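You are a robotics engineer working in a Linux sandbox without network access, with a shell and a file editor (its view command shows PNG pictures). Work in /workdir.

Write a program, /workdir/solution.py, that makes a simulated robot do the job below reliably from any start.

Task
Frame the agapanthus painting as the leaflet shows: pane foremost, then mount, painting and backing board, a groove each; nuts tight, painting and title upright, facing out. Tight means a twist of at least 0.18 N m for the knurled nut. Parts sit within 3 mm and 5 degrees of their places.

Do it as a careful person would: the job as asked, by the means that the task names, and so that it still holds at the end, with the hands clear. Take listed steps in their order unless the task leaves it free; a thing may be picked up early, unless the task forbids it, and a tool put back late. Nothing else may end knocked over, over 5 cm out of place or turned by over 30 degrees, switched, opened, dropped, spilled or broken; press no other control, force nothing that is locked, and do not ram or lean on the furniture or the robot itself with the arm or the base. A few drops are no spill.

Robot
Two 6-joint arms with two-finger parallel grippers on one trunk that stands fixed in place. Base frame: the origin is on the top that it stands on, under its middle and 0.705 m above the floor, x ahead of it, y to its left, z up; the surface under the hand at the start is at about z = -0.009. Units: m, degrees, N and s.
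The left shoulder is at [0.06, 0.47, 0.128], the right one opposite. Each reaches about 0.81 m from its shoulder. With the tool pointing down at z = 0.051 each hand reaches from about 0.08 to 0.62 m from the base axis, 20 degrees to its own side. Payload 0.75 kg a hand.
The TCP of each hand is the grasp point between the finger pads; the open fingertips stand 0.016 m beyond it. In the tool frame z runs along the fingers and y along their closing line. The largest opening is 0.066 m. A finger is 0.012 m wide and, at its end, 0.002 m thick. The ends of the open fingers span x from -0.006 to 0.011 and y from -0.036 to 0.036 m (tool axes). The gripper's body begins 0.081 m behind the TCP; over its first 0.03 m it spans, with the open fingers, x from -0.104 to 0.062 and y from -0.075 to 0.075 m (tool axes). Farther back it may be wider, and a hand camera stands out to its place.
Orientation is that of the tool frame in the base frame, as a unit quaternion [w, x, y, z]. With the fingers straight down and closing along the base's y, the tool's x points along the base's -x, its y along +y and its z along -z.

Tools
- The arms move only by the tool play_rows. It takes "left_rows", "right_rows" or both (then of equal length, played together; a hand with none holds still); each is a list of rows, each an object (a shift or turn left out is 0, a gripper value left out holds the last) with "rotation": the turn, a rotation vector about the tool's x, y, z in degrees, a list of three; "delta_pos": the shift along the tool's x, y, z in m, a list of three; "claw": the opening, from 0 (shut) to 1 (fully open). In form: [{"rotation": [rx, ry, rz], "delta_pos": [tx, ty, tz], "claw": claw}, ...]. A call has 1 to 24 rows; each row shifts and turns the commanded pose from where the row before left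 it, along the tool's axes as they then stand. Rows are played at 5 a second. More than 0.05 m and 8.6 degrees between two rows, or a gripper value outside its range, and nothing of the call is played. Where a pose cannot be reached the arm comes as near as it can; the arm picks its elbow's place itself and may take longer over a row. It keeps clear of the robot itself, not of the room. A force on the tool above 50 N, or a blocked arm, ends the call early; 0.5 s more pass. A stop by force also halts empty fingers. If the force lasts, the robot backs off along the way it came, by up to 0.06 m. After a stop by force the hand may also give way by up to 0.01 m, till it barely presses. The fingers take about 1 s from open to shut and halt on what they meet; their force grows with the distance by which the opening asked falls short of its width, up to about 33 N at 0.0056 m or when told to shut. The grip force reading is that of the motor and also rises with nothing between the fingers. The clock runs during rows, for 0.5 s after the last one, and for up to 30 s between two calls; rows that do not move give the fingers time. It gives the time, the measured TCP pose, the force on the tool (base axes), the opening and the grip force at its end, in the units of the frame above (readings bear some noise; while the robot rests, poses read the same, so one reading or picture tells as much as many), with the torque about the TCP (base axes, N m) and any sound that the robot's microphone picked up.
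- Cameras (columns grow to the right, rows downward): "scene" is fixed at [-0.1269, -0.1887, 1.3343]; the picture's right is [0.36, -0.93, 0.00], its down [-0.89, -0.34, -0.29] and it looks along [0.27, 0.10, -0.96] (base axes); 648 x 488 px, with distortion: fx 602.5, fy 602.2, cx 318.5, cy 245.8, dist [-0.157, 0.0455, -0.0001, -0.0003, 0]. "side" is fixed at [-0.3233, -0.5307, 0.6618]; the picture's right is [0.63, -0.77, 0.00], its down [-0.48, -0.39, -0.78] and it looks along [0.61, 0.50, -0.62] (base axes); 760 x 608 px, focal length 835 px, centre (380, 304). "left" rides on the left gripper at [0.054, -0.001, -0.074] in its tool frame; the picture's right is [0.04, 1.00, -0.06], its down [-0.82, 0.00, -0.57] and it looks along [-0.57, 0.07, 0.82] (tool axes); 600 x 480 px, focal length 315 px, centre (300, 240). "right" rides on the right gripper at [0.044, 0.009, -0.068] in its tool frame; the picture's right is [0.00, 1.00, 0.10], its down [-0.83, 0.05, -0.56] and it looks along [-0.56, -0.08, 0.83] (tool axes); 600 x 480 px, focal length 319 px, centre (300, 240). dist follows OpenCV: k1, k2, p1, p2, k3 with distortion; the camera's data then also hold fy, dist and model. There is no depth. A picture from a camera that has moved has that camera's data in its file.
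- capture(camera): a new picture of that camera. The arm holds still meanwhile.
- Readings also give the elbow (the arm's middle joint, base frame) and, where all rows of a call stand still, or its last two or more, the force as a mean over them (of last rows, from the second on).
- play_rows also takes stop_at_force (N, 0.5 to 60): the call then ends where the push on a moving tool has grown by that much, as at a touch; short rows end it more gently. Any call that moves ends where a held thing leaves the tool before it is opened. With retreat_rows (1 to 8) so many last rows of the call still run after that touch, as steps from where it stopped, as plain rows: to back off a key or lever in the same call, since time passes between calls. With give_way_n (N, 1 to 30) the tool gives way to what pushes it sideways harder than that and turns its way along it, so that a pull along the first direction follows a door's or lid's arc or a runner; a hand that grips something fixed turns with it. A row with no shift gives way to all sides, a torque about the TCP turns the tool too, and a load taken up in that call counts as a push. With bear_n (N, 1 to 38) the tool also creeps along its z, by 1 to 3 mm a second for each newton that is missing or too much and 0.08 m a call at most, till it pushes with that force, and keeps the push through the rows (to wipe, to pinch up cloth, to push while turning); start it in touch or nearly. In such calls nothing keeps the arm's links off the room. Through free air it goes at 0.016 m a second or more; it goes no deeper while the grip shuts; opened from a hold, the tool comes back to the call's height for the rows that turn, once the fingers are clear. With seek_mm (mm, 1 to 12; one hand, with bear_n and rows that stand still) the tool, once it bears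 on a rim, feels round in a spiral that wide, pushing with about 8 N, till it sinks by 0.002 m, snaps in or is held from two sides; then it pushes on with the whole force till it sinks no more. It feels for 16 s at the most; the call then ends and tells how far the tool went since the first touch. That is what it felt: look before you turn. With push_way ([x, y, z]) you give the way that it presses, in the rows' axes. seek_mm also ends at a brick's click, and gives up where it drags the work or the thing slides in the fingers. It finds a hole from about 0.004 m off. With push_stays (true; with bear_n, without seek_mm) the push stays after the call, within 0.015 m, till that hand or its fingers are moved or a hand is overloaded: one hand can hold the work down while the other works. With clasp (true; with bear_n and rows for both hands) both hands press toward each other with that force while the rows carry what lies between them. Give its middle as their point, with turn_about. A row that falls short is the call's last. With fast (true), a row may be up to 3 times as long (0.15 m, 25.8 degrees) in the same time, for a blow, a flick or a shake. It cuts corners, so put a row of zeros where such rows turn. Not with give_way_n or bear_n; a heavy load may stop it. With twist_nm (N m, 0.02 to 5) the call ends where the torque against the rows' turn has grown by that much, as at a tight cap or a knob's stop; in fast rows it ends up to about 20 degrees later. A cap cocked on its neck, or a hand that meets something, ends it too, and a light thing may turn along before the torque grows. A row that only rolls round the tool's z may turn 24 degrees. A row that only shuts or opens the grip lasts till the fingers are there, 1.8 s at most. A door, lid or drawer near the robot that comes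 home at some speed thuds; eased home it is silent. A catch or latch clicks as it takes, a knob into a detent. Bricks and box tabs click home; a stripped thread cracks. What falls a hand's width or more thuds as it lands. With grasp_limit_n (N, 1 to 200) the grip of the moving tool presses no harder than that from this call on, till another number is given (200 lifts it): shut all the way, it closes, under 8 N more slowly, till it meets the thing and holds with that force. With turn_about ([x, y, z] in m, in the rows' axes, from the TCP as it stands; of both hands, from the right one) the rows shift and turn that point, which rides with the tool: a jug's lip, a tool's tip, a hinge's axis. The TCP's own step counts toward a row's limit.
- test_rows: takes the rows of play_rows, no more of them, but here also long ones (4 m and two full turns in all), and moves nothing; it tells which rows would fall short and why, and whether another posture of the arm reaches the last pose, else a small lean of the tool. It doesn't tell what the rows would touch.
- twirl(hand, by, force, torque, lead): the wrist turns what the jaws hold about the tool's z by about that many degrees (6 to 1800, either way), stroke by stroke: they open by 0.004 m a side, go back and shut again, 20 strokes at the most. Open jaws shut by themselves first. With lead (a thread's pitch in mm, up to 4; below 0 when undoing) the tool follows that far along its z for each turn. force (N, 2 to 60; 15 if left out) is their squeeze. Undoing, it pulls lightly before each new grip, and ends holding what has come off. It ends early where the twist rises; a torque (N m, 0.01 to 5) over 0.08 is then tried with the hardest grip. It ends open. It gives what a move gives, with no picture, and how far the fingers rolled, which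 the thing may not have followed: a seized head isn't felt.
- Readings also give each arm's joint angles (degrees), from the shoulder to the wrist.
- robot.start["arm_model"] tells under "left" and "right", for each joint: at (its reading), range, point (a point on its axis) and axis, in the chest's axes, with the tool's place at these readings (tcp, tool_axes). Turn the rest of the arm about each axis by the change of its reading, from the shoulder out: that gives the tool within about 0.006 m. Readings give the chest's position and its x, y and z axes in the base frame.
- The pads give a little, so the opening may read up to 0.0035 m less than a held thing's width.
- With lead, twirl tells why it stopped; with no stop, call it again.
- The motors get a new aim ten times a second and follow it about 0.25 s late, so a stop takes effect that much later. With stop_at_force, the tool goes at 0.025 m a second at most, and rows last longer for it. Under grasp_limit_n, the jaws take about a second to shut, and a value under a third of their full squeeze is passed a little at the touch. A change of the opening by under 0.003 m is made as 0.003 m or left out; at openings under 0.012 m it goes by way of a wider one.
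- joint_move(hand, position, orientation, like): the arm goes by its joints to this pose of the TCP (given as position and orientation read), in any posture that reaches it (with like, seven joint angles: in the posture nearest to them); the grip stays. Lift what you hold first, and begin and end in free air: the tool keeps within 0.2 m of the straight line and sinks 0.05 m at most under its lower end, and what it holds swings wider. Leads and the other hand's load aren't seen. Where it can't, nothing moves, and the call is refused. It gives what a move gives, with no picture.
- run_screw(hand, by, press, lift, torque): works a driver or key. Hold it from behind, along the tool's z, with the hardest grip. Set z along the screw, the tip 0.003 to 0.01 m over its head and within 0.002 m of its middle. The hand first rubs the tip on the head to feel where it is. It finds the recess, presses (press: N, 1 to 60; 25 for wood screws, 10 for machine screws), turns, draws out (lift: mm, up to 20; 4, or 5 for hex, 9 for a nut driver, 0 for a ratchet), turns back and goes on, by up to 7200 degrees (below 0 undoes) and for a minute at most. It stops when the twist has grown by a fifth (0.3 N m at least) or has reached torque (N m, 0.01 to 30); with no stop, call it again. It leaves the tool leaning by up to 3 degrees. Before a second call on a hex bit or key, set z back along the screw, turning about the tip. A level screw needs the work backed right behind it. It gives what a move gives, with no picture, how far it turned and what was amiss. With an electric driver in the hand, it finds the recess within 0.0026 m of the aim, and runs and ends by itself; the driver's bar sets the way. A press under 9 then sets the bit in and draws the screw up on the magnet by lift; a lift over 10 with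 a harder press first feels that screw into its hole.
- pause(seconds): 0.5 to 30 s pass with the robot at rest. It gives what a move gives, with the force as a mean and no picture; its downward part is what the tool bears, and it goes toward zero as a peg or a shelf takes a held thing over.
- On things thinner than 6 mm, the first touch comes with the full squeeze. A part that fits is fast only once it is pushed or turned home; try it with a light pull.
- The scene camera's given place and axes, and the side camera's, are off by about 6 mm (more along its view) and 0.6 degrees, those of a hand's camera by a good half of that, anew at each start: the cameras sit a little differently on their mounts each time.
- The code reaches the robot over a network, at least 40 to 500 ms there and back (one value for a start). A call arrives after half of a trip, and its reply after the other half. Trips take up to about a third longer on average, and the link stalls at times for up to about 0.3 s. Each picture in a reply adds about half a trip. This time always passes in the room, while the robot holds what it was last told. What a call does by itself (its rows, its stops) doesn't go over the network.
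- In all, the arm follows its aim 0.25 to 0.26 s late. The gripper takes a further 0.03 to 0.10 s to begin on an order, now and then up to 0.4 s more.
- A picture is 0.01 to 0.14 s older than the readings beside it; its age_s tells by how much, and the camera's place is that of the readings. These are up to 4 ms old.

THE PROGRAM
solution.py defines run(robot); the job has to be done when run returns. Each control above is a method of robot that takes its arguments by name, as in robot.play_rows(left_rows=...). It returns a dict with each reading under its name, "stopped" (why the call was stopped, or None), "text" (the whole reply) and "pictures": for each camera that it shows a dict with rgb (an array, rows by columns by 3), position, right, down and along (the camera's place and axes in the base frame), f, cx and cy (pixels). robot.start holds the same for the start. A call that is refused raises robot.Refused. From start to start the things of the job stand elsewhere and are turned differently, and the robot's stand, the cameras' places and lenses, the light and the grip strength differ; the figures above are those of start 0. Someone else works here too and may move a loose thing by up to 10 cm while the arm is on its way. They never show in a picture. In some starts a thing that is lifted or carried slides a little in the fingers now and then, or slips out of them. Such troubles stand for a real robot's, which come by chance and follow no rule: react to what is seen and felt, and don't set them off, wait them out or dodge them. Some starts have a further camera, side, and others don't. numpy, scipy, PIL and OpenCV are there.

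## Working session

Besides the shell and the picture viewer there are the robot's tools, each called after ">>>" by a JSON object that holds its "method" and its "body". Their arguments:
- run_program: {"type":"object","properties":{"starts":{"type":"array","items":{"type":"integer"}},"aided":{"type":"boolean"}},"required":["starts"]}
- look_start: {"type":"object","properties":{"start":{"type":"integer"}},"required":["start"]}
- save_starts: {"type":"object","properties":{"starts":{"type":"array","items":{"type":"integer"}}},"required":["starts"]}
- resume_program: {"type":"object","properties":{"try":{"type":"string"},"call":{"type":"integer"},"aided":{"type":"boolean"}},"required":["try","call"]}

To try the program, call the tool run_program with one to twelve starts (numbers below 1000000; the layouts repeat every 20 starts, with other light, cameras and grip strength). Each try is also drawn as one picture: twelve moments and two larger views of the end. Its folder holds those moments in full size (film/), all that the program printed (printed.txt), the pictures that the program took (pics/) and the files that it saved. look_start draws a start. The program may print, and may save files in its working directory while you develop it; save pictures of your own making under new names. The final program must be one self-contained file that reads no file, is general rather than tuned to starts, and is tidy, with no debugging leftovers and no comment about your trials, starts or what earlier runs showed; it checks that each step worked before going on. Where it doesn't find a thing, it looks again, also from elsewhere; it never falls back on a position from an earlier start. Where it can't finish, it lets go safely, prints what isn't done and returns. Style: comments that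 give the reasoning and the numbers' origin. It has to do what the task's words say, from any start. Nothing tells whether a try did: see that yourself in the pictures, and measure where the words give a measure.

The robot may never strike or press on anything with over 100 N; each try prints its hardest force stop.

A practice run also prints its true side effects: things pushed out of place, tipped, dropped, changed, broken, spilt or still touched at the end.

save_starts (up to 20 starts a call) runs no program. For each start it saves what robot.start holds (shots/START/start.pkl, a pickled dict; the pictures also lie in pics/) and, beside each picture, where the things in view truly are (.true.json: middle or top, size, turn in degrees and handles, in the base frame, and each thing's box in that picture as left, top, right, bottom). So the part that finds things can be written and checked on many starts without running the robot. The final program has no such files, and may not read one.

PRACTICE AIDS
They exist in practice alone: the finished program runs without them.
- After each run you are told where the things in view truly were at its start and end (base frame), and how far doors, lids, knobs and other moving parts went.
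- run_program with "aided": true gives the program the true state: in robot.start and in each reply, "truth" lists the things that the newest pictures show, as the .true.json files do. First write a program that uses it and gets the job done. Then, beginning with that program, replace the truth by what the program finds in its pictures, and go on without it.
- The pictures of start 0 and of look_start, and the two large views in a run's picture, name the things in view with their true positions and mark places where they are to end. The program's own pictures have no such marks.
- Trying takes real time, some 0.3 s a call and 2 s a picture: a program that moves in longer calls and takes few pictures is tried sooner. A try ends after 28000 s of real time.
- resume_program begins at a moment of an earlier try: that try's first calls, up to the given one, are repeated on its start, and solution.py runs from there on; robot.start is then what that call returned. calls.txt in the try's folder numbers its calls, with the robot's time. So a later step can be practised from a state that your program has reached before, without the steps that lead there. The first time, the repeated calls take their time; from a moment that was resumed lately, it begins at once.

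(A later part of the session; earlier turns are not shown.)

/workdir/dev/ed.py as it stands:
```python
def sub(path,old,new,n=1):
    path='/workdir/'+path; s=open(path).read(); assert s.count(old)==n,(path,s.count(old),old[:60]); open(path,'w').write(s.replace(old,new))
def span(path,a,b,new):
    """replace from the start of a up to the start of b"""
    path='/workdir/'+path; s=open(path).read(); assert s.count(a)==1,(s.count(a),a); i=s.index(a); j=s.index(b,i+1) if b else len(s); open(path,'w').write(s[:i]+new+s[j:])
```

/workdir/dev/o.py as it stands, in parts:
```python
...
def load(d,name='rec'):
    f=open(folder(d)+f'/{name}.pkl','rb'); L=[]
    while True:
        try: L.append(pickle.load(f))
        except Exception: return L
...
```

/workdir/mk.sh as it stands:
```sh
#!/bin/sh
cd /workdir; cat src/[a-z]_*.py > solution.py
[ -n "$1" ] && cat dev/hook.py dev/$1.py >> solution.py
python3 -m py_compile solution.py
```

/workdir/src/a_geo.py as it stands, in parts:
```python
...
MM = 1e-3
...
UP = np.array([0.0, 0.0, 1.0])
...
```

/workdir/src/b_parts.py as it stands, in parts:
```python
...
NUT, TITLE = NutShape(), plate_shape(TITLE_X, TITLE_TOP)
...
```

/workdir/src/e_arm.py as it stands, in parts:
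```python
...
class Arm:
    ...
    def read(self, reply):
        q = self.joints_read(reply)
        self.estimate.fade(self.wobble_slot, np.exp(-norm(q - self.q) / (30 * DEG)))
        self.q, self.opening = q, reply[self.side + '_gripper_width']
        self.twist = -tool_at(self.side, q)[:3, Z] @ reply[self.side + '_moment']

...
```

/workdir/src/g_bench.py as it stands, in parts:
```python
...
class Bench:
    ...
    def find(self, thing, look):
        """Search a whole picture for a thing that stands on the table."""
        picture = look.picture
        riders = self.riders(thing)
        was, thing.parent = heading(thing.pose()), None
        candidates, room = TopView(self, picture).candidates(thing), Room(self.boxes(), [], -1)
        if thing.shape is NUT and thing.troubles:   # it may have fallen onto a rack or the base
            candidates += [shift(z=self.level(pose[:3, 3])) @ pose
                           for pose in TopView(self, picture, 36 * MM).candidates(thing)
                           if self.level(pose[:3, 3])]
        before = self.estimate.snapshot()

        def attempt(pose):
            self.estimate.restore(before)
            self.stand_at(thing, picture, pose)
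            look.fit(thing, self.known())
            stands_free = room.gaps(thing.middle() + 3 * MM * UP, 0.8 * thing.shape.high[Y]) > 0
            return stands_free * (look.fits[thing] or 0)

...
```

```bash
cd /workdir && head -32 runs/044_start167/log.txt | cut -c1-170; ls runs/044_start167 | head -20 | tr '\n' ' '; cat src/f_find.py
```

```text
  0  1416 ===== first nut
  1  1416 look s fram 85 rrck 90 lrck 91 hold 91 rail 79 back 99 seco 79
  1  1416 __init__ PLAN first nut left ease 0.46 tilt 85 RELAY (94 222 38) ->  (0 calls 0.0s)
  4  1454 travel l [-27  24  92 -22  67   1] ->  (3 calls 0.0s)
  5  1454 look l lrck 79 firs 99
  6  1457 settle l [ 1.1  0.2 -0.4  0.  -0.2 -0.3] ->  (0 calls 0.0s)
  7  1457 look l lrck 78 firs 99
  8  1459 settle l [ 0.5 -0.8  0.1  0.1  0.4  0.3] ->  (0 calls 0.0s)
 10  1463 STOP play_rows stopped in row 3 (left hand): the held thing left the tool; the commanded pose is now the measured one
 10  1463 take w 0.0 TROUBLE the left arm was stopped while lifting: stopped in row 3 (left hand): the held thing left the tool; the commanded pose is now the measured on
 10  1463 !!!!! TROUBLE the left arm was stopped while lifting: stopped in row 3 (left hand): the held thing left the tool; the commanded pose is now the measured one
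 10  1463 ===== first nut
 13  1470 travel l [ 25 -32 105   0  95   0] ->  (3 calls 0.0s)
 14  1470 look s fram 87 rrck 87 lrck 91 hold 91 rail 79 back 99 seco 89
 17  1480 travel r [ 50  29  65  43 102  68] ->  (3 calls 0.0s)
 18  1480 look r fram 81 rrck 86 hold 99 rail 99 moun 0 firs 29 titl 83 seco 99
 20  1487 travel r [ 76  32  52  -7 108  91] ->  (2 calls 0.1s)
 21  1487 look r fram 83 rrck 97 hold 96 back 89 rail 96 titl 99 firs 4
 24  1497 travel r [-25 -32 105   0  95   0] ->  (3 calls 0.0s)
 25  1497 look s fram 85 rrck 88 lrck 91 hold 91 rail 79 back 99 seco 74
 25  1497 find first nut 0.6923076923076923 -> False (0 calls 0.6s)
 27  1504 travel l [-28  11  82 -19 106 -37] ->  (2 calls 0.0s)
 28  1504 look l lrck 86 fram 89
 28  1504 find first nut 0.9230769230769231 -> False (0 calls 0.2s)
 30  1510 travel l [ 25 -32 105   0  95   0] ->  (2 calls 0.0s)
 33  1518 travel r [ 46  13  66 -13 117 -42] ->  (3 calls 0.0s)
 34  1518 look r rrck 95 fram 90 lrck 93 rail 99
 34  1518 find first nut 0.42857142857142855 -> False (0 calls 0.2s)
 37  1527 travel r [-25 -32 105   0  95   0] ->  (3 calls 0.0s)
 39  1533 travel l [-64  -5  95  -6 115  -6] ->  (2 calls 0.0s)
 40  1533 look l fram 93 lrck 95 rail 89 back 99 seco 99
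 40  1533 find first nut None -> False (0 calls 0.2s)
calls.txt ck0.pkl ck10.pkl ck105.pkl ck197.pkl ck289.pkl ck381.pkl film film.png log.txt o001.jpg o005.jpg o007.jpg o014.jpg o018.jpg o021.jpg o025.jpg o028.jpg o034.jpg o040.jpg 

# -------------------------------------------------------------------------------- finding

def within(u, v, half_u, half_v):
    return (np.abs(u) < half_u) & (np.abs(v) < half_v)


class TopView:
    """A picture laid onto the level of the low parts' tops, for finding things by colour.

    Colours are taken relative to the table's, which cancels the light and the camera's cast.
    Cells that are hidden by what is already known count as unseen.
    """

    CELL = 3 * MM

    def __init__(self, bench, picture, height=16 * MM):
        self.table = bench.table.pose()[Z, 3]
        xs, ys = np.arange(-0.07, 0.75, self.CELL), np.arange(-0.6, 0.6, self.CELL)
        self.points = np.stack(np.broadcast_arrays(xs[:, None], ys, self.table + height), -1)
        colours, seen = picture.colours(self.points)
        known = Room(bench.boxes() + bench.leaflet_boxes(), [], self.table)
        seen[seen] = ~known.hides(picture.camera.pose()[:3, 3], self.points[seen])
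        logs = np.log(colours + 8)
        red, green, blue = np.moveaxis(logs - np.median(logs[seen | ~seen.any()], axis=0), -1, 0)
        self.seen, self.light = seen, (red + green + blue) / 3
        warmth = np.maximum(red - blue, 1.3 * (red - green))
        self.wood = seen * ramp(warmth, 0.08, 0.18)
        self.blue = seen * ramp(blue - red, 0.3, 0.5)
        self.brass = seen * ramp(green - blue, 0.15, 0.55)
        self.slate = seen * ramp(self.light, -0.3, -0.5) * ramp(warmth, 0.18, 0.08)

    def matches(self, layers, yaws, least, count=3, reach=130):
        """The best places, as poses on the table, of a pattern that scores at least so much.

        A layer is (weight, map, region); a region is a test on a thing's own X and Y in mm.
        """
        span = np.arange(-(reach // 3), reach // 3 + 1) * self.CELL / MM
        x, y = span[:, None], span
        scores = []
        for yaw in yaws:
            u, v = x * np.cos(yaw) + y * np.sin(yaw), y * np.cos(yaw) - x * np.sin(yaw)
            kernels = [region(u, v).astype('f') for _, _, region in layers]
            scores.append(sum(cv2.filter2D(cells.astype('f'), -1, weight * kernel / kernel.sum(),
                                           borderType=cv2.BORDER_CONSTANT)
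                              for (weight, cells, _), kernel in zip(layers, kernels)))
        best, best_yaw, poses = np.max(scores, 0), np.argmax(scores, 0), []
        while len(poses) < count and best.max() >= least:
            cell = np.unravel_index(best.argmax(), best.shape)
            poses.append(shift(*self.points[cell][:2], self.table) @ turn(Z, yaws[best_yaw[cell]]))
            best[norm(self.points - self.points[cell], axis=2) < 0.012] = -1
        return poses

    def candidates(self, thing):
        """Likely poses of a standing thing; the edge fit has the last word."""
        def slab(cells, half_u, half_v, rim=12):
            return [(1, cells, lambda u, v: within(u, v, half_u, half_v)),
                    (-1, cells, lambda u, v: (within(u, v, half_u + rim, half_v + rim)
                                              & ~within(u, v, half_u, half_v)))]

        yaws = np.arange(-180, 0, 4) * DEG      # a half turn, with the front toward the robot
        if thing.name == 'frame':
            return self.matches(slab(self.slate + self.wood, 107, 46) + [
                (1, self.slate, lambda u, v: within(u, np.abs(v) - 35, 100, 9)),
                (1, self.wood, lambda u, v: within(u, v, 85, 14))], yaws, 1.2, 6)
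        if thing.name in RACKS:
            own_half = self.points[..., Y] * SIDE[thing.name.split()[0]] > -0.04
            return self.matches(slab((self.wood + self.blue) * own_half, 85, 59), yaws, 0.35, 12)
        if thing.name == 'holder':
            return self.matches(slab(self.wood, 44, 12, 8), yaws, 0.4, 5)
        if thing.name == 'rail':
            return self.matches(slab(self.wood, 90, 18), yaws, 0.4, 6)
        return self.matches([(1, self.brass, lambda u, v: np.hypot(u, v) < 12),
                             (-1, self.brass, lambda u, v: np.abs(np.hypot(u, v) - 21) < 4)],
                            [0], 0.25, 6, 30)

    def leaflet(self):
        """The pose of the leaflet's lower edge, or None: 0.4 m of bright paper that rises from
        its shadow on the table, with a dark panel printed above its right half."""
        ahead, behind = np.roll(self.light, 1, 0), np.roll(self.light, -1, 0)
        bare = np.roll(self.seen & (self.wood < 0.5) & (self.light > -0.45), 3, 0)
        step = ramp(behind - ahead, 0.03, 0.15) * (behind > -0.2) * bare
        found = self.matches([(1, step, lambda u, v: within(u, v, 200, 3)),
                              (0.5, self.seen & (self.light < -0.4),
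                               lambda u, v: within(u - 100, v - 50, 75, 25))],
                             np.arange(-125, -55) * DEG, 0.55, 1, 230)
        return found[0] if found else None
```

```bash
cd /workdir && python3 - <<'EOF'
import cv2,numpy as np
a=cv2.imread('runs/044_start167/o007.jpg'); b=cv2.imread('runs/044_start167/o028.jpg')
cv2.imwrite('v/m.png',cv2.resize(np.hstack([a,b]),None,fx=.6,fy=.6,interpolation=cv2.INTER_AREA))
EOF
grep "find first" runs/044_start167/log.txt | awk '{printf "%s:%.2s%.2s ",$1,$6,substr($6,3)}' | cut -c1-500
```

```text
25:0.69 28:0.92 34:0.42 40:None 46:None 53:0.37 59:None 65:0.90 72:None 79:0.47 86:None 93:None 101:0.33 117:0.69 120:0.84 126:0.42 132:None 138:None 145:0.35 151:None 157:0.83 164:None 171:0.52 178:None 185:None 193:None 209:None 212:0.46 218:1.0 224:None 230:None 237:None 243:None 249:0.36 256:None 263:0.42 270:None 277:None 285:None 301:None 304:0.53 310:0.9 316:None 322:None 329:None 335:None 341:0.45 348:None 355:0.42 362:None 369:None 377:None 393:0.84 396:0.53 402:None 408:None 414:None 4
```

View /workdir/v/m.png

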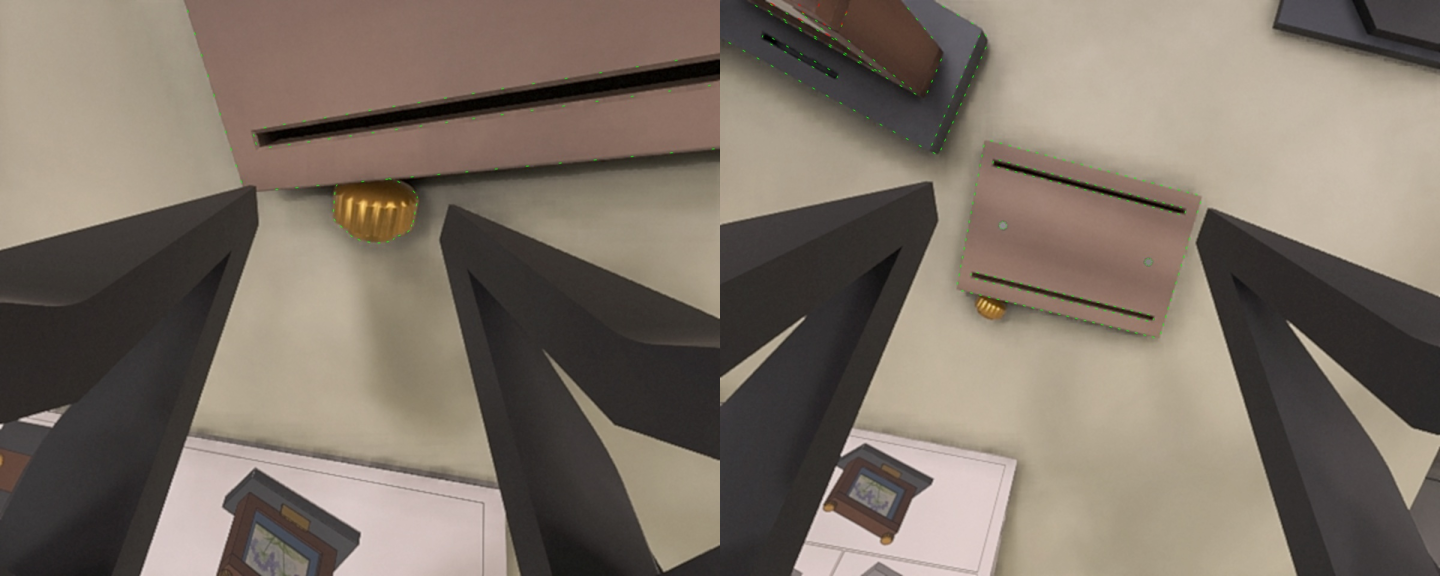

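```bash
cd /workdir && sed -n '312,322p;347,357p' runs/043_start167/log.txt | cut -c1-130; cat > dev/t167d.py <<'EOF'
exec(open('/workdir/dev/o.py').read())
for d,ns in (('043_start167',list(range(642,646))+list(range(707,711))),('044_start167',range(8,11))):
    L=load(d)
    for n in ns:
        name,kw,o=L[n]
        print(n,name,len(kw.get('left_rows',[])),o.get('left_gripper_width'),o.get('left_grip_force'),o.get('left_position'),o.get('left_ft_force'))
EOF
OMP_NUM_THREADS=1 python3 dev/t167d.py; grep -l "held thing left" runs/*/log.txt | tr '\n' ' '; grep -h "STOP.*held thing left" runs/*/log.txt | cut -c1-70
```

```text
630  1153 ===== first nut
633  1163 travel l [ 25 -32 105   0  95   0] ->  (3 calls 0.0s)
634  1163 look s fram 85 rrck 85 lrck 93 firs 91 hold 91 rail 74 back 99 seco 99
634  1163 __init__ PLAN first nut left ease 0.65 tilt 15  ->  (0 calls 0.0s)
637  1172 travel l [ -36   21   96  -10   50 -141] ->  (3 calls 0.0s)
638  1172 look l lrck 97 fram 71 firs 99
639  1174 settle l [-0.5 -0.2  0.1 -0.1 -0.1  0. ] ->  (0 calls 0.0s)
640  1174 look l lrck 95 fram 77 firs 99
643  1180 settle l [ 0.6 -0.1  0.1  0.5  0.5 -0.1] ->  (2 calls 0.0s)
645  1184 STOP play_rows stopped in row 9 (left hand): the held thing left the tool; the commanded pose is now the measured one
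645  1184 take w 0.0 TROUBLE the left arm was stopped while lifting: stopped in row 9 (left hand): the held thing left the tool; t
696  1306 ===== first nut
698  1313 travel l [ 25 -32 105   0  95   0] ->  (2 calls 0.0s)
699  1313 look s fram 78 rrck 90 lrck 90 hold 91 firs 90 rail 82 back 99 seco 74
699  1313 __init__ PLAN first nut left ease 0.60 tilt -54 RELAY (90 224 170) ->  (0 calls 0.0s)
702  1330 travel l [-56  40  70  37  89  89] ->  (3 calls 0.0s)
703  1330 look l lrck 93 firs 90
705  1334 settle l [0.1 0.1 0.4 0.2 0.4 0.1] ->  (1 calls 0.0s)
706  1334 look l lrck 89 firs 91
708  1338 settle l [-0.7 -0.6  0.7 -0.2 -0.4 -0.3] ->  (1 calls 0.0s)
710  1342 STOP play_rows stopped in row 7 (left hand): the held thing left the tool; the commanded pose is now the measured one
710  1342 take w 0.0 TROUBLE the left arm was stopped while lifting: stopped in row 7 (left hand): the held thing left the tool; t
642 play_rows 4 0.0457 0.1 [0.4269, 0.1653, 0.0105] [6.3, -4.5, -0.4]
643 play_rows 3 0.0457 0.0 [0.4283, 0.1641, 0.0118] [-6.1, 4.0, -2.2]
644 play_rows 3 0.0232 30.5 [0.4281, 0.1637, 0.0119] [-1.8, 1.1, 0.2]
645 play_rows 9 0.0 22.3 [0.4273, 0.1653, 0.0557] [3.6, -2.7, 1.2]
707 play_rows 6 0.0463 0.1 [0.4185, 0.145, 0.0191] [2.4, -3.8, 4.5]
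708 play_rows 3 0.0463 0.1 [0.4181, 0.1454, 0.0155] [5.3, -9.1, 0.7]
709 play_rows 3 0.0232 30.4 [0.4178, 0.1463, 0.0139] [5.2, -7.3, 0.3]
710 play_rows 9 0.0 23.7 [0.418, 0.1482, 0.0521] [0.2, -1.0, -0.7]
8 play_rows 6 0.0461 0.1 [0.42, 0.2095, 0.0162] [3.0, -1.1, 4.4]
9 play_rows 3 0.0212 31.4 [0.4185, 0.2039, 0.0192] [2.2, -2.2, 11.8]
10 play_rows 9 0.0 18.1 [0.4197, 0.2054, 0.0369] [1.5, -0.5, 1.6]
runs/010_start29/log.txt runs/013_start34/log.txt runs/015_start29/log.txt runs/024_start34/log.txt runs/025_start34/log.txt runs/027_start41/log.txt runs/027_start45/log.txt runs/032_start150/log.txt runs/033_start151/log.txt runs/033_start153/log.txt runs/040_start152/log.txt runs/041_start171/log.txt runs/042_start167/log.txt runs/043_start167/log.txt runs/043_start208/log.txt runs/044_start167/log.txt 166   329 STOP play_rows stopped in row 17 (right hand): the held thin
164   362 STOP play_rows stopped in row 6 (right hand): the held thing
187   335 STOP play_rows stopped in row 16 (right hand): the held thin
118   783 STOP play_rows stopped in row 6 (left hand): the held thing 
104   759 STOP play_rows stopped in row 16 (left hand): the held thing
123   799 STOP play_rows stopped in row 9 (left hand): the held thing 
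1067  1931 STOP play_rows stopped in row 7 (right hand): the held thin
388   877 STOP play_rows stopped in row 13 (right hand): the held thin
486   910 STOP play_rows stopped in row 6 (right hand): the held thing
337   659 STOP play_rows stopped in row 9 (right hand): the held thing
271   587 STOP play_rows stopped in row 8 (left hand): the held thing 
 22   487 STOP play_rows stopped in row 6 (left hand): the held thing 
558   982 STOP play_rows stopped in row 1 (right hand): the held thing
707  1267 STOP play_rows stopped in row 13 (left hand): the held thing
645  1184 STOP play_rows stopped in row 9 (left hand): the held thing 
710  1342 STOP play_rows stopped in row 7 (left hand): the held thing 
389   786 STOP play_rows stopped in row 6 (right hand): the held thing
 10  1463 STOP play_rows stopped in row 3 (left hand): the held thing 
```

```bash
cd /workdir && python3 - <<'EOF'
exec(open('dev/ed.py').read())
sub('src/g_bench.py',"""        if thing.shape is NUT and thing.troubles:   # it may have fallen onto a rack or the base
""","""        girth = 0.8 * thing.shape.high[Y]
        # A nut that has fallen may lie on a rack or the base, or with its flat end against one.
        if thing.shape is NUT and thing.troubles:
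            girth /= 2
""")
sub('src/g_bench.py',"3 * MM * UP, 0.8 * thing.shape.high[Y]) > 0","3 * MM * UP, girth) > 0")
EOF
./mk.sh t_x; awk 'length>100' src/*.py
```

```text
(no output)
```

>>> {"method": "resume_program", "body": {"try": "043_start167", "call": 740, "aided": true}}

```text
start 167: the program ran to its end; ended at 2226 s after 392 calls; force stops 0; side effects: none; picture: runs/045_start167/film.png
truly, at the start (base frame, m): standing frame middle [0.367, 0.034, 0.062], turned 66.0 degrees; acrylic pane middle [0.308, 0.255, 0.042], turned -92.0 degrees; blue window mount middle [0.297, -0.178, 0.042], turned -92.0 degrees; agapanthus painting middle [0.4, 0.252, 0.042], turned -92.0 degrees; backing board middle [0.382, -0.18, 0.042], turned -92.0 degrees; top rail middle [0.202, 0.088, -0.001], turned 56.0 degrees; title plate middle [0.232, -0.176, 0.006], turned -92.0 degrees; knurled nut middle [0.43, 0.164, -0.001], turned -18.0 degrees; knurled nut middle [0.212, -0.117, -0.001], turned -2.0 degrees; framing leaflet middle [0.641, 0.039, 0.114], turned -90.0 degrees
truly, at the end (base frame, m): standing frame middle [0.229, 0.042, 0.062], turned 71.0 degrees; acrylic pane middle [0.237, 0.039, 0.065], turned 71.0 degrees; blue window mount middle [0.23, 0.041, 0.065], turned 71.0 degrees; agapanthus painting middle [0.224, 0.044, 0.065], turned 71.0 degrees; backing board middle [0.217, 0.046, 0.065], turned 71.0 degrees; top rail middle [0.226, 0.043, 0.115], turned -109.0 degrees; title plate middle [0.258, 0.032, 0.014], turned 71.0 degrees; knurled nut middle [0.2, -0.033, 0.131], turned -47.0 degrees; knurled nut middle [0.253, 0.118, 0.131], turned -80.0 degrees
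```

```bash
cd /workdir && grep "PLAN\|TROUBLE\|DONE\|DRAG" runs/045_start167/log.txt | cut -c1-130; python3 dev/judge.py 045; ./mk.sh t_all
```

```text
  1  1416 __init__ PLAN first nut left ease 0.46 tilt 85 RELAY (94 222 38) ->  (0 calls 0.0s)
 67  1592 __init__ PLAN first nut left ease 1.00 tilt 54 RELAY (90 224 170) ->  (0 calls 0.0s)
130  1735 __init__ PLAN first nut left ease 0.99 tilt 15  ->  (0 calls 0.0s)
346  2124 DONE first nut miss 0.5
350  2136 __init__ PLAN title right ease 1.00 tilt 42  ->  (0 calls 0.0s)
386  2204 DONE title miss 0.3
_start167 pane 1.1 moun 1.0 pain 0.9 back 0.7 rail 0.7 titl 0.4 nut+ 1.0 nut- 0.7
```

>>> {"method": "run_program", "body": {"starts": [208,227,221,222,224,226,229,231,232,235,238,239], "aided": true}}

```text
start 208: the program ran to its end; ended at 1559 s after 753 calls; force stops 0; side effects: none; picture: runs/046_start208/film.png
truly, at the start (base frame, m): standing frame middle [0.311, -0.055, 0.074], turned 110.0 degrees; acrylic pane middle [0.314, -0.309, 0.052], turned -90.0 degrees; blue window mount middle [0.234, -0.308, 0.052], turned -90.0 degrees; agapanthus painting middle [0.321, 0.146, 0.052], turned -90.0 degrees; backing board middle [0.233, 0.146, 0.052], turned -90.0 degrees; top rail middle [0.054, -0.125, 0.006], turned -3.0 degrees; title plate middle [0.167, -0.308, 0.013], turned -90.0 degrees; knurled nut middle [0.2, -0.117, 0.006], turned 110.0 degrees; knurled nut middle [0.08, -0.176, 0.006], turned 60.0 degrees
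truly, at the end (base frame, m): standing frame middle [0.238, -0.075, 0.074], turned 95.0 degrees; acrylic pane middle [0.246, -0.074, 0.078], turned 95.0 degrees; blue window mount middle [0.239, -0.075, 0.078], turned 94.0 degrees; agapanthus painting middle [0.233, -0.075, 0.078], turned 95.0 degrees; backing board middle [0.227, -0.076, 0.078], turned -85.0 degrees; top rail middle [0.236, -0.076, 0.132], turned 95.0 degrees; title plate middle [0.268, -0.073, 0.023], turned 95.0 degrees; knurled nut middle [0.242, -0.152, 0.149], turned -136.0 degrees; knurled nut middle [0.23, 0.001, 0.149], turned -158.0 degrees
second nut: the second nut is not seen as it was
The painting is framed.

start 227: the program ran to its end; ended at 1586 s after 795 calls; force stops 0; side effects: none; picture: runs/046_start227/film.png
truly, at the start (base frame, m): standing frame middle [0.367, 0.034, 0.062], turned 66.0 degrees; acrylic pane middle [0.308, 0.255, 0.042], turned -92.0 degrees; blue window mount middle [0.297, -0.178, 0.042], turned -92.0 degrees; agapanthus painting middle [0.4, 0.253, 0.042], turned -92.0 degrees; backing board middle [0.382, -0.18, 0.042], turned -92.0 degrees; top rail middle [0.202, 0.088, -0.001], turned 56.0 degrees; title plate middle [0.232, -0.176, 0.006], turned -92.0 degrees; knurled nut middle [0.43, 0.164, -0.001], turned -18.0 degrees; knurled nut middle [0.212, -0.117, -0.001], turned -2.0 degrees; framing leaflet middle [0.641, 0.039, 0.114], turned -90.0 degrees
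truly, at the end (base frame, m): standing frame middle [0.362, 0.03, 0.062], turned 56.0 degrees; acrylic pane middle [0.368, 0.026, 0.065], turned 56.0 degrees; blue window mount middle [0.362, 0.029, 0.065], turned 56.0 degrees; agapanthus painting middle [0.357, 0.034, 0.065], turned 56.0 degrees; backing board middle [0.352, 0.038, 0.065], turned 56.0 degrees; top rail middle [0.36, 0.031, 0.115], turned -124.0 degrees; title plate middle [0.387, 0.013, 0.014], turned 56.0 degrees; knurled nut middle [0.315, -0.035, 0.131], turned -101.0 degrees; knurled nut middle [0.405, 0.098, 0.131], turned -94.0 degrees
The painting is framed.

start 221: the program ran to its end; ended at 1682 s after 898 calls; force stops 0; side effects: none; picture: runs/046_start221/film.png
truly, at the start (base frame, m): standing frame middle [0.402, 0.023, 0.085], turned -90.0 degrees; acrylic pane middle [0.377, 0.239, 0.059], turned -97.0 degrees; blue window mount middle [0.325, -0.221, 0.059], turned -97.0 degrees; agapanthus painting middle [0.469, 0.228, 0.059], turned -97.0 degrees; backing board middle [0.408, -0.231, 0.059], turned -97.0 degrees; top rail middle [0.248, 0.023, 0.006], turned -22.0 degrees; title plate middle [0.247, -0.212, 0.013], turned -97.0 degrees; knurled nut middle [0.501, 0.323, 0.006], turned 174.0 degrees; knurled nut middle [0.505, -0.078, 0.006], turned 153.0 degrees; framing leaflet middle [0.693, 0.052, 0.132], turned -101.0 degrees
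truly, at the end (base frame, m): standing frame middle [0.407, 0.009, 0.085], turned -109.0 degrees; acrylic pane middle [0.399, 0.011, 0.089], turned -109.0 degrees; blue window mount middle [0.406, 0.008, 0.089], turned -109.0 degrees; agapanthus painting middle [0.413, 0.007, 0.089], turned -109.0 degrees; backing board middle [0.419, 0.004, 0.089], turned -109.0 degrees; top rail middle [0.41, 0.008, 0.152], turned -109.0 degrees; title plate middle [0.378, 0.019, 0.024], turned -109.0 degrees; knurled nut middle [0.436, 0.084, 0.172], turned -154.0 degrees; knurled nut middle [0.383, -0.068, 0.172], turned -148.0 degrees
first nut: the first nut is not felt between the fingers
first nut: the frame is not seen where it was
The painting is framed.

start 222: the program ran to its end; ended at 1648 s after 945 calls; force stops 0; side effects: none; picture: runs/046_start222/film.png
truly, at the start (base frame, m): standing frame middle [0.404, 0.057, 0.071], turned -72.0 degrees; acrylic pane middle [0.326, 0.335, 0.049], turned -89.0 degrees; blue window mount middle [0.335, -0.171, 0.049], turned -89.0 degrees; agapanthus painting middle [0.414, 0.337, 0.049], turned -89.0 degrees; backing board middle [0.424, -0.169, 0.049], turned -89.0 degrees; top rail middle [0.248, 0.158, 0.002], turned -76.0 degrees; title plate middle [0.267, -0.172, 0.009], turned -89.0 degrees; knurled nut middle [0.123, 0.036, 0.002], turned 10.0 degrees; knurled nut middle [0.184, 0.02, 0.002], turned 15.0 degrees; framing leaflet middle [0.638, 0.189, 0.136], turned -102.0 degrees
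truly, at the end (base frame, m): standing frame middle [0.355, 0.053, 0.071], turned -93.0 degrees; acrylic pane middle [0.348, 0.054, 0.075], turned -93.0 degrees; blue window mount middle [0.355, 0.053, 0.075], turned -93.0 degrees; agapanthus painting middle [0.362, 0.053, 0.075], turned -93.0 degrees; backing board middle [0.368, 0.053, 0.075], turned -93.0 degrees; top rail middle [0.358, 0.053, 0.13], turned 87.0 degrees; title plate middle [0.325, 0.054, 0.019], turned -93.0 degrees; knurled nut middle [0.362, 0.134, 0.147], turned -111.0 degrees; knurled nut middle [0.354, -0.028, 0.147], turned -42.0 degrees
second nut: the left arm was stopped on its way: stopped in row 8 (left hand): the held thing left the tool; the commanded pose is now the measured one
The painting is framed.

start 224: the program ran to its end; ended at 1476 s after 762 calls; force stops 0; side effects: none; picture: runs/046_start224/film.png
truly, at the start (base frame, m): standing frame middle [0.452, 0.136, 0.077], turned -78.0 degrees; acrylic pane middle [0.332, 0.369, 0.054], turned -85.0 degrees; blue window mount middle [0.372, -0.099, 0.054], turned -85.0 degrees; agapanthus painting middle [0.429, 0.377, 0.054], turned -85.0 degrees; backing board middle [0.463, -0.092, 0.054], turned -85.0 degrees; top rail middle [0.121, 0.118, 0.007], turned 86.0 degrees; title plate middle [0.298, -0.105, 0.014], turned -85.0 degrees; knurled nut middle [0.248, 0.421, 0.007], turned -101.0 degrees; knurled nut middle [0.594, -0.111, 0.007], turned 42.0 degrees; framing leaflet middle [0.676, 0.24, 0.132], turned -79.0 degrees
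truly, at the end (base frame, m): standing frame middle [0.28, 0.12, 0.077], turned -85.0 degrees; acrylic pane middle [0.272, 0.119, 0.081], turned -85.0 degrees; blue window mount middle [0.279, 0.12, 0.081], turned -85.0 degrees; agapanthus painting middle [0.286, 0.12, 0.081], turned -85.0 degrees; backing board middle [0.294, 0.122, 0.081], turned -85.0 degrees; top rail middle [0.282, 0.119, 0.136], turned 96.0 degrees; title plate middle [0.247, 0.116, 0.024], turned -84.0 degrees; knurled nut middle [0.274, 0.205, 0.153], turned 173.0 degrees; knurled nut middle [0.29, 0.035, 0.153], turned -46.0 degrees
The painting is framed.

start 226: the program ran to its end; ended at 1520 s after 801 calls; force stops 0; side effects: none; picture: runs/046_start226/film.png
truly, at the start (base frame, m): standing frame middle [0.189, 0.148, 0.072], turned -180.0 degrees; acrylic pane middle [0.267, 0.303, 0.05], turned -90.0 degrees; blue window mount middle [0.26, -0.17, 0.05], turned -90.0 degrees; agapanthus painting middle [0.35, 0.302, 0.05], turned -90.0 degrees; backing board middle [0.348, -0.171, 0.05], turned -90.0 degrees; top rail middle [0.27, 0.004, 0.004], turned 21.0 degrees; title plate middle [0.201, -0.17, 0.01], turned -90.0 degrees; knurled nut middle [0.12, -0.024, 0.004], turned -35.0 degrees; knurled nut middle [0.109, -0.245, 0.004], turned 60.0 degrees
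truly, at the end (base frame, m): standing frame middle [0.177, 0.062, 0.072], turned 79.0 degrees; acrylic pane middle [0.184, 0.06, 0.076], turned 79.0 degrees; blue window mount middle [0.178, 0.061, 0.076], turned 79.0 degrees; agapanthus painting middle [0.171, 0.063, 0.076], turned 79.0 degrees; backing board middle [0.164, 0.064, 0.076], turned 79.0 degrees; top rail middle [0.174, 0.062, 0.131], turned -101.0 degrees; title plate middle [0.207, 0.055, 0.02], turned 79.0 degrees; knurled nut middle [0.159, -0.017, 0.148], turned 28.0 degrees; knurled nut middle [0.19, 0.141, 0.148], turned 161.0 degrees
first nut: the first nut is not seen as it was
The painting is framed.

start 229: the program ran to its end; ended at 472 s after 190 calls; force stops 0; side effects: none; picture: runs/046_start229/film.png
truly, at the start (base frame, m): standing frame middle [0.351, 0.025, 0.079], turned -96.0 degrees; acrylic pane middle [0.303, 0.276, 0.055], turned -87.0 degrees; blue window mount middle [0.309, -0.219, 0.05], turned -91.0 degrees; agapanthus painting middle [0.393, 0.28, 0.055], turned -87.0 degrees; backing board middle [0.416, -0.203, 0.055], turned -87.0 degrees; top rail middle [0.216, 0.055, 0.005], turned 53.0 degrees; title plate middle [0.257, -0.21, 0.012], turned -87.0 degrees; knurled nut middle [0.451, 0.284, 0.005], turned 162.0 degrees; knurled nut middle [0.193, -0.282, 0.005], turned -141.0 degrees
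truly, at the end (base frame, m): standing frame middle [0.351, 0.025, 0.079], turned -96.0 degrees; acrylic pane middle [0.344, 0.027, 0.083], turned -96.0 degrees; blue window mount middle [0.309, -0.219, 0.05], turned -91.0 degrees; agapanthus painting middle [0.393, 0.28, 0.055], turned -87.0 degrees; backing board middle [0.416, -0.203, 0.055], turned -87.0 degrees; top rail middle [0.216, 0.055, 0.005], turned 53.0 degrees; title plate middle [0.257, -0.21, 0.012], turned -87.0 degrees; knurled nut middle [0.451, 0.284, 0.005], turned 162.0 degrees; knurled nut middle [0.193, -0.282, 0.005], turned -141.0 degrees
mount: the mount is not seen as it was
mount: the mount is neither in its stand nor in the frame
mount: the mount is neither in its stand nor in the frame
mount: the mount is neither in its stand nor in the frame
mount: the mount is neither in its stand nor in the frame
mount: the mount is neither in its stand nor in the frame
Stopped: the mount could not be fitted
Not done: mount, painting, backing board, rail, first nut, second nut, title

start 231: the program ran to its end; ended at 1280 s after 590 calls; force stops 0; side effects: none; picture: runs/046_start231/film.png
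truly, at the start (base frame, m): standing frame middle [0.42, 0.03, 0.084], turned -85.0 degrees; acrylic pane middle [0.42, -0.191, 0.059], turned -85.0 degrees; blue window mount middle [0.334, -0.199, 0.06], turned -85.0 degrees; agapanthus painting middle [0.377, 0.294, 0.059], turned -85.0 degrees; backing board middle [0.288, 0.286, 0.059], turned -85.0 degrees; top rail middle [0.171, 0.018, 0.008], turned -161.0 degrees; title plate middle [0.265, -0.205, 0.015], turned -85.0 degrees; knurled nut middle [0.232, 0.139, 0.008], turned -132.0 degrees; knurled nut middle [0.176, -0.294, 0.008], turned -117.0 degrees; framing leaflet middle [0.623, 0.082, 0.134], turned -90.0 degrees
truly, at the end (base frame, m): standing frame middle [0.382, 0.023, 0.084], turned -99.0 degrees; acrylic pane middle [0.374, 0.025, 0.088], turned -99.0 degrees; blue window mount middle [0.381, 0.024, 0.088], turned -99.0 degrees; agapanthus painting middle [0.388, 0.023, 0.088], turned -99.0 degrees; backing board middle [0.395, 0.021, 0.088], turned -99.0 degrees; top rail middle [0.385, 0.023, 0.149], turned -99.0 degrees; title plate middle [0.265, -0.205, 0.015], turned -85.0 degrees; knurled nut middle [0.268, 0.204, 0.01], turned 40.0 degrees; knurled nut middle [0.371, -0.059, 0.168], turned 3.0 degrees
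second nut: the left arm was stopped while lifting: stopped in row 9 (left hand): the held thing left the tool; the commanded pose is now the measured one
second nut: no hand can bring the second nut to its place
second nut: no hand can bring the second nut to its place
second nut: no hand can bring the second nut to its place
second nut: no hand can bring the second nut to its place
second nut: no hand can bring the second nut to its place
Stopped: the second nut could not be fitted
Not done: second nut, title

start 232: the program ran to its end; ended at 1785 s after 935 calls; force stops 0; side effects: none; picture: runs/046_start232/film.png
truly, at the start (base frame, m): standing frame middle [0.342, 0.033, 0.065], turned -92.0 degrees; acrylic pane middle [0.248, 0.237, 0.044], turned -96.0 degrees; blue window mount middle [0.206, -0.18, 0.044], turned -96.0 degrees; agapanthus painting middle [0.332, 0.228, 0.044], turned -96.0 degrees; backing board middle [0.291, -0.189, 0.044], turned -96.0 degrees; top rail middle [0.099, 0.155, 0.0], turned 69.0 degrees; title plate middle [0.148, -0.175, 0.007], turned -96.0 degrees; knurled nut middle [0.145, -0.046, 0.0], turned -85.0 degrees; knurled nut middle [0.216, 0.08, 0.0], turned -100.0 degrees; framing leaflet middle [0.507, -0.097, 0.105], turned -86.0 degrees
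truly, at the end (base frame, m): standing frame middle [0.336, 0.03, 0.065], turned -95.0 degrees; acrylic pane middle [0.328, 0.03, 0.069], turned -95.0 degrees; blue window mount middle [0.335, 0.029, 0.069], turned -95.0 degrees; agapanthus painting middle [0.342, 0.029, 0.069], turned -95.0 degrees; backing board middle [0.348, 0.028, 0.069], turned -95.0 degrees; top rail middle [0.339, 0.029, 0.12], turned 85.0 degrees; title plate middle [0.306, 0.032, 0.016], turned -95.0 degrees; knurled nut middle [0.345, 0.108, 0.137], turned 145.0 degrees; knurled nut middle [0.331, -0.049, 0.137], turned 1.0 degrees
first nut: the left arm was stopped while lifting: stopped in row 9 (left hand): the held thing left the tool; the commanded pose is now the measured one
The painting is framed.

start 235: the program ran to its end; ended at 1532 s after 888 calls; force stops 0; side effects: none; picture: runs/046_start235/film.png
truly, at the start (base frame, m): standing frame middle [0.389, 0.117, 0.069], turned -112.0 degrees; acrylic pane middle [0.261, 0.369, 0.047], turned -94.0 degrees; blue window mount middle [0.226, -0.121, 0.047], turned -94.0 degrees; agapanthus painting middle [0.356, 0.362, 0.047], turned -94.0 degrees; backing board middle [0.315, -0.127, 0.047], turned -94.0 degrees; top rail middle [0.181, 0.085, 0.001], turned 96.0 degrees; title plate middle [0.155, -0.115, 0.007], turned -94.0 degrees; knurled nut middle [0.241, 0.187, 0.001], turned -178.0 degrees; knurled nut middle [0.117, 0.204, 0.001], turned 94.0 degrees; framing leaflet middle [0.601, 0.083, 0.124], turned -102.0 degrees
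truly, at the end (base frame, m): standing frame middle [0.369, 0.104, 0.069], turned -87.0 degrees; acrylic pane middle [0.361, 0.104, 0.073], turned -87.0 degrees; blue window mount middle [0.368, 0.104, 0.073], turned -87.0 degrees; agapanthus painting middle [0.375, 0.105, 0.073], turned -87.0 degrees; backing board middle [0.382, 0.106, 0.073], turned -87.0 degrees; top rail middle [0.371, 0.104, 0.127], turned 93.0 degrees; title plate middle [0.337, 0.102, 0.017], turned -88.0 degrees; knurled nut middle [0.375, 0.022, 0.144], turned -108.0 degrees; knurled nut middle [0.367, 0.187, 0.144], turned 125.0 degrees
second nut: the second nut is not seen as it was
The painting is framed.

start 238: the program ran to its end; ended at 1790 s after 861 calls; force stops 0; side effects: none; picture: runs/046_start238/film.png
truly, at the start (base frame, m): standing frame middle [0.423, 0.111, 0.067], turned -107.0 degrees; acrylic pane middle [0.333, 0.321, 0.045], turned -92.0 degrees; blue window mount middle [0.32, -0.169, 0.045], turned -92.0 degrees; agapanthus painting middle [0.426, 0.318, 0.045], turned -92.0 degrees; backing board middle [0.406, -0.171, 0.045], turned -92.0 degrees; top rail middle [0.308, 0.089, 0.0], turned -95.0 degrees; title plate middle [0.255, -0.167, 0.006], turned -92.0 degrees; knurled nut middle [0.257, 0.162, 0.0], turned -68.0 degrees; knurled nut middle [0.273, -0.032, 0.0], turned 102.0 degrees; framing leaflet middle [0.646, 0.13, 0.112], turned -90.0 degrees
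truly, at the end (base frame, m): standing frame middle [0.389, 0.071, 0.067], turned -93.0 degrees; acrylic pane middle [0.381, 0.072, 0.07], turned -93.0 degrees; blue window mount middle [0.388, 0.072, 0.07], turned -93.0 degrees; agapanthus painting middle [0.395, 0.071, 0.07], turned -93.0 degrees; backing board middle [0.402, 0.071, 0.07], turned -93.0 degrees; top rail middle [0.391, 0.071, 0.123], turned -93.0 degrees; title plate middle [0.358, 0.072, 0.016], turned -93.0 degrees; knurled nut middle [0.396, 0.152, 0.14], turned -36.0 degrees; knurled nut middle [0.387, -0.01, 0.14], turned -173.0 degrees
first nut: the first nut is not seen as it was
The painting is framed.

start 239: the program ran to its end; ended at 1786 s after 881 calls; force stops 0; side effects: none; picture: runs/046_start239/film.png
truly, at the start (base frame, m): standing frame middle [0.411, 0.086, 0.075], turned -121.0 degrees; acrylic pane middle [0.28, 0.351, 0.052], turned -84.0 degrees; blue window mount middle [0.339, -0.151, 0.052], turned -84.0 degrees; agapanthus painting middle [0.376, 0.362, 0.052], turned -84.0 degrees; backing board middle [0.429, -0.141, 0.052], turned -84.0 degrees; top rail middle [0.171, -0.073, 0.005], turned -118.0 degrees; title plate middle [0.271, -0.159, 0.012], turned -84.0 degrees; knurled nut middle [0.485, 0.444, 0.005], turned 15.0 degrees; knurled nut middle [0.246, 0.063, 0.005], turned 124.0 degrees; framing leaflet middle [0.643, 0.151, 0.139], turned -88.0 degrees
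truly, at the end (base frame, m): standing frame middle [0.384, 0.086, 0.075], turned -93.0 degrees; acrylic pane middle [0.376, 0.087, 0.079], turned -93.0 degrees; blue window mount middle [0.383, 0.087, 0.079], turned -93.0 degrees; agapanthus painting middle [0.39, 0.087, 0.079], turned -93.0 degrees; backing board middle [0.397, 0.086, 0.079], turned -93.0 degrees; top rail middle [0.386, 0.087, 0.134], turned -92.0 degrees; title plate middle [0.351, 0.087, 0.022], turned -93.0 degrees; knurled nut middle [0.39, 0.171, 0.152], turned -8.0 degrees; knurled nut middle [0.382, 0.002, 0.152], turned 80.0 degrees
The painting is framed.
```

```bash
cd /workdir && python3 dev/judge.py 046; grep -n "" runs/046_start229/log.txt | sed -n '1,200p' | grep "look\|=====\|TROUBLE\|PLAN" | head -42 | cut -c1-140
```

```text
_start208 pane 0.8 moun 0.2 pain 0.8 back 1.2 rail 1.2 titl 1.5 nut- 0.7 nut+ 1.4
_start221 pane 1.1 moun 1.5 pain 0.8 back 1.1 rail 0.6 titl 0.5 nut- 0.7 nut+ 0.3
_start222 pane 1.0 moun 0.9 pain 1.1 back 0.7 rail 1.1 titl 1.7 nut+ 1.0 nut- 0.7
_start224 pane 0.3 moun 0.1 pain 0.6 back 0.9 rail 1.4 titl 1.3 nut- 1.4 nut+ 0.3
_start226 pane 0.8 moun 0.8 pain 0.2 back 0.7 rail 1.2 titl 1.5 nut+ 0.9 nut- 0.9
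_start227 pane 0.8 moun 1.1 pain 1.0 back 1.2 rail 0.5 titl 0.8 nut+ 0.5 nut- 0.6
_start229 pane 1.5 moun 249.8/T5 pain 259.7/T3/Y9 back 234.2/T2 rail 195.9 titl 246.5/Y9
_start231 pane 0.9 moun 1.0 pain 1.1 back 0.5 rail 0.9 titl 248.4/Y13 nut+ 0.9
_start232 pane 0.9 moun 1.1 pain 0.6 back 1.0 rail 1.0 titl 1.4 nut- 0.7 nut+ 1.0
_start235 pane 0.4 moun 0.1 pain 0.7 back 1.3 rail 0.7 titl 0.7 nut- 0.4 nut+ 1.0
_start238 pane 1.1 moun 1.3 pain 1.0 back 1.1 rail 0.6 titl 0.7 nut+ 0.4 nut- 0.3
_start239 pane 0.6 moun 1.0 pain 1.4 back 0.8 rail 1.3 titl 1.0 nut+ 1.2 nut- 1.4
3:  5     8 look s 
12:  8    20 look l lrck 97 fram 89 rail 92 seco 99 pain 97 pane 89
14: 11    28 look r rrck 86 fram 93 hold 87 rail 99 moun 47 back 94 titl 75
17: 17    49 look l fram 90 lrck 93 rail 99 rrck 89 pain 99 back 92 moun 58
19: 20    56 look l fram 89 lrck 86 rrck 91 rail 99 seco 99 pain 96 moun 24 back 85
21: 24    70 look l fram 88 lrck 95 rail 99 rrck 64 pain 91 moun 62 pane 66
24: 31    92 look r fram 93 rrck 85 lrck 79 rail 99 hold 89 moun 41 back 99 pain 87 titl 72 pane 70
26: 34    99 look r fram 95 rrck 55 lrck 91 rail 99 moun 21 back 86 pain 99 pane 84
28: 38   111 look r fram 89 rrck 82 rail 99 lrck 91 back 95 moun 21 pain 99
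29: 38   111 ===== pane
31: 41   119 look s fram 86 lrck 94 rrck 73 rail 95 firs 99 seco 99 hold 99 moun 58 pain 99 back 68 pane 99
32: 41   119 __init__ PLAN pane left ease 1.00 tilt 18  ->  (0 calls 0.0s)
34: 44   126 look l lrck 95 pain 99 pane 88
36: 46   128 look l lrck 97 pain 99 pane 93
39: 50   135 look s fram 88 rrck 69 lrck 93 rail 95 firs 99 seco 99 hold 99 moun 52 back 68 pain 99
42: 57   152 look lr fram 92 rail 99 rrck 92 lrck 94 hold 71 firs 99 seco 99 moun 21 pain 84 back 72 pane 91
44: 59   152 look lr fram 93 rail 99 rrck 90 lrck 95 hold 77 firs 99 seco 89 moun 55 pain 88 back 84 pane 95
50: 68   167 look lr fram 89 rail 98 rrck 89 lrck 93 hold 72 firs 99 seco 99 moun 57 pain 84 back 84 pane 93
55: 73   173 look lr fram 91 rail 99 lrck 92 rrck 90 hold 85 firs 99 seco 99 moun 52 pain 87 back 84 pane 94
57: 76   178 look lr fram 90 rail 98 lrck 95 rrck 91 hold 85 firs 99 seco 99 moun 52 pain 88 back 84 pane 93
58: 80   184 look lr fram 95 lrck 94 rail 98 rrck 93 hold 85 firs 99 seco 99 pain 80 moun 52 back 88 pane 85
60: 80   184 ===== pane
62: 80   184 ===== mount
65: 87   204 look s fram 81 lrck 95 rrck 75 rail 95 firs 99 seco 99 hold 99 moun 61 pain 99 back 84 pane 59
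66: 87   204 __init__ PLAN mount right ease 1.00 tilt 24  ->  (0 calls 0.0s)
68: 90   211 look r rrck 79 hold 79 fram 76 moun 42 back 96 titl 75
70: 92   214 look r rrck 74 hold 99 fram 94 moun 43 back 90 titl 88
71: 93   218 take w 25.9 TROUBLE the mount is not seen as it was
72: 93   218 !!!!! TROUBLE the mount is not seen as it was
73: 93   218 ===== mount
75: 96   224 look s fram 81 lrck 95 rrck 65 rail 95 firs 99 seco 99 hold 91 pain 99 back 77 pane 69
77: 99   231 look r rrck 69 fram 97 hold 99 moun 41 back 99 titl 30
79:102   238 look r rrck 94 hold 58 fram 96 firs 99 moun 34 back 93 titl 88
82:108   255 look l fram 82 rrck 69 rail 99 lrck 96 moun 18 back 75 pain 94 pane 73
84:111   263 look l fram 92 lrck 99 rail 99 rrck 99 hold 79 firs 99 moun 31 pane 99
85:111   263 !!!!! TROUBLE the mount is neither in its stand nor in the frame
86:111   263 ===== mount
88:115   273 look s fram 82 lrck 96 rrck 69 rail 99 firs 99 seco 99 hold 91 pain 99 back 77 pane 69
90:118   281 look r rrck 68 fram 94 hold 96 moun 44 back 94 titl 88
92:121   288 look r rrck 94 hold 37 fram 97 firs 94 moun 38 back 92 titl 93
95:127   305 look l fram 86 rrck 76 rail 96 lrck 99 moun 39 back 79 pain 94 pane 72
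97:130   313 look l fram 93 lrck 99 rail 99 rrck 99 hold 82 firs 99 moun 30 pane 99
```

```bash
cd /workdir && python3 - <<'EOF'
import cv2,numpy as np
ims=[cv2.imread('runs/046_start229/o%03d.jpg'%n) for n in (11,90,34,99)]
cv2.imwrite('v/m.png',cv2.resize(np.vstack([np.hstack(ims[:2]),np.hstack(ims[2:])]),None,fx=.62,fy=.62,interpolation=cv2.INTER_AREA))
EOF
cat > dev/t229.py <<'EOF'
exec(open('/workdir/dev/o.py').read())
L=load('046_start229')
for n in (0,5,11,90,len(L)-1):
    print(n,[(t['centre'],t['yaw'],t['tilt']) for t in L[n][2].get('truth',[]) if 'mount' in t['name']])
import re
# mount tilt at the start, over all saved starts and aided runs
rows=[]
for f in sorted(glob.glob('/workdir/runs/0[234]*/rec.pkl')):
    try: s=pickle.load(open(f,'rb'))[2]
    except Exception: continue
    if s.get('clock',0)>1: continue
    for t in s.get('truth',[]):
        if any(k in t['name'] for k in('mount','pane','painting','backing','title')) : rows.append((t['tilt'],f.split('/')[-2],t['name'][:12]))
rows.sort(reverse=True); print(len(rows),[r for r in rows if 'title' not in r[2]][:12])
EOF
OMP_NUM_THREADS=1 python3 dev/t229.py
```

```text
0 [([0.309, -0.219, 0.05], -91.0, 5)]
5 [([0.309, -0.219, 0.05], -91.0, 5)]
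11 [([0.309, -0.219, 0.05], -91.0, 5)]
90 [([0.309, -0.219, 0.05], -91.0, 5)]
190 [([0.309, -0.219, 0.05], -91.0, 5)]
360 [(5, '046_start229', 'blue window '), (4, '043_start185', 'agapanthus p'), (4, '041_start165', 'agapanthus p'), (4, '032_start145', 'agapanthus p'), (4, '027_start45', 'agapanthus p'), (3, '046_start239', 'backing boar'), (3, '046_start239', 'agapanthus p'), (3, '046_start239', 'acrylic pane'), (3, '046_start238', 'backing boar'), (3, '046_start238', 'agapanthus p'), (3, '046_start238', 'acrylic pane'), (3, '046_start235', 'agapanthus p')]
```

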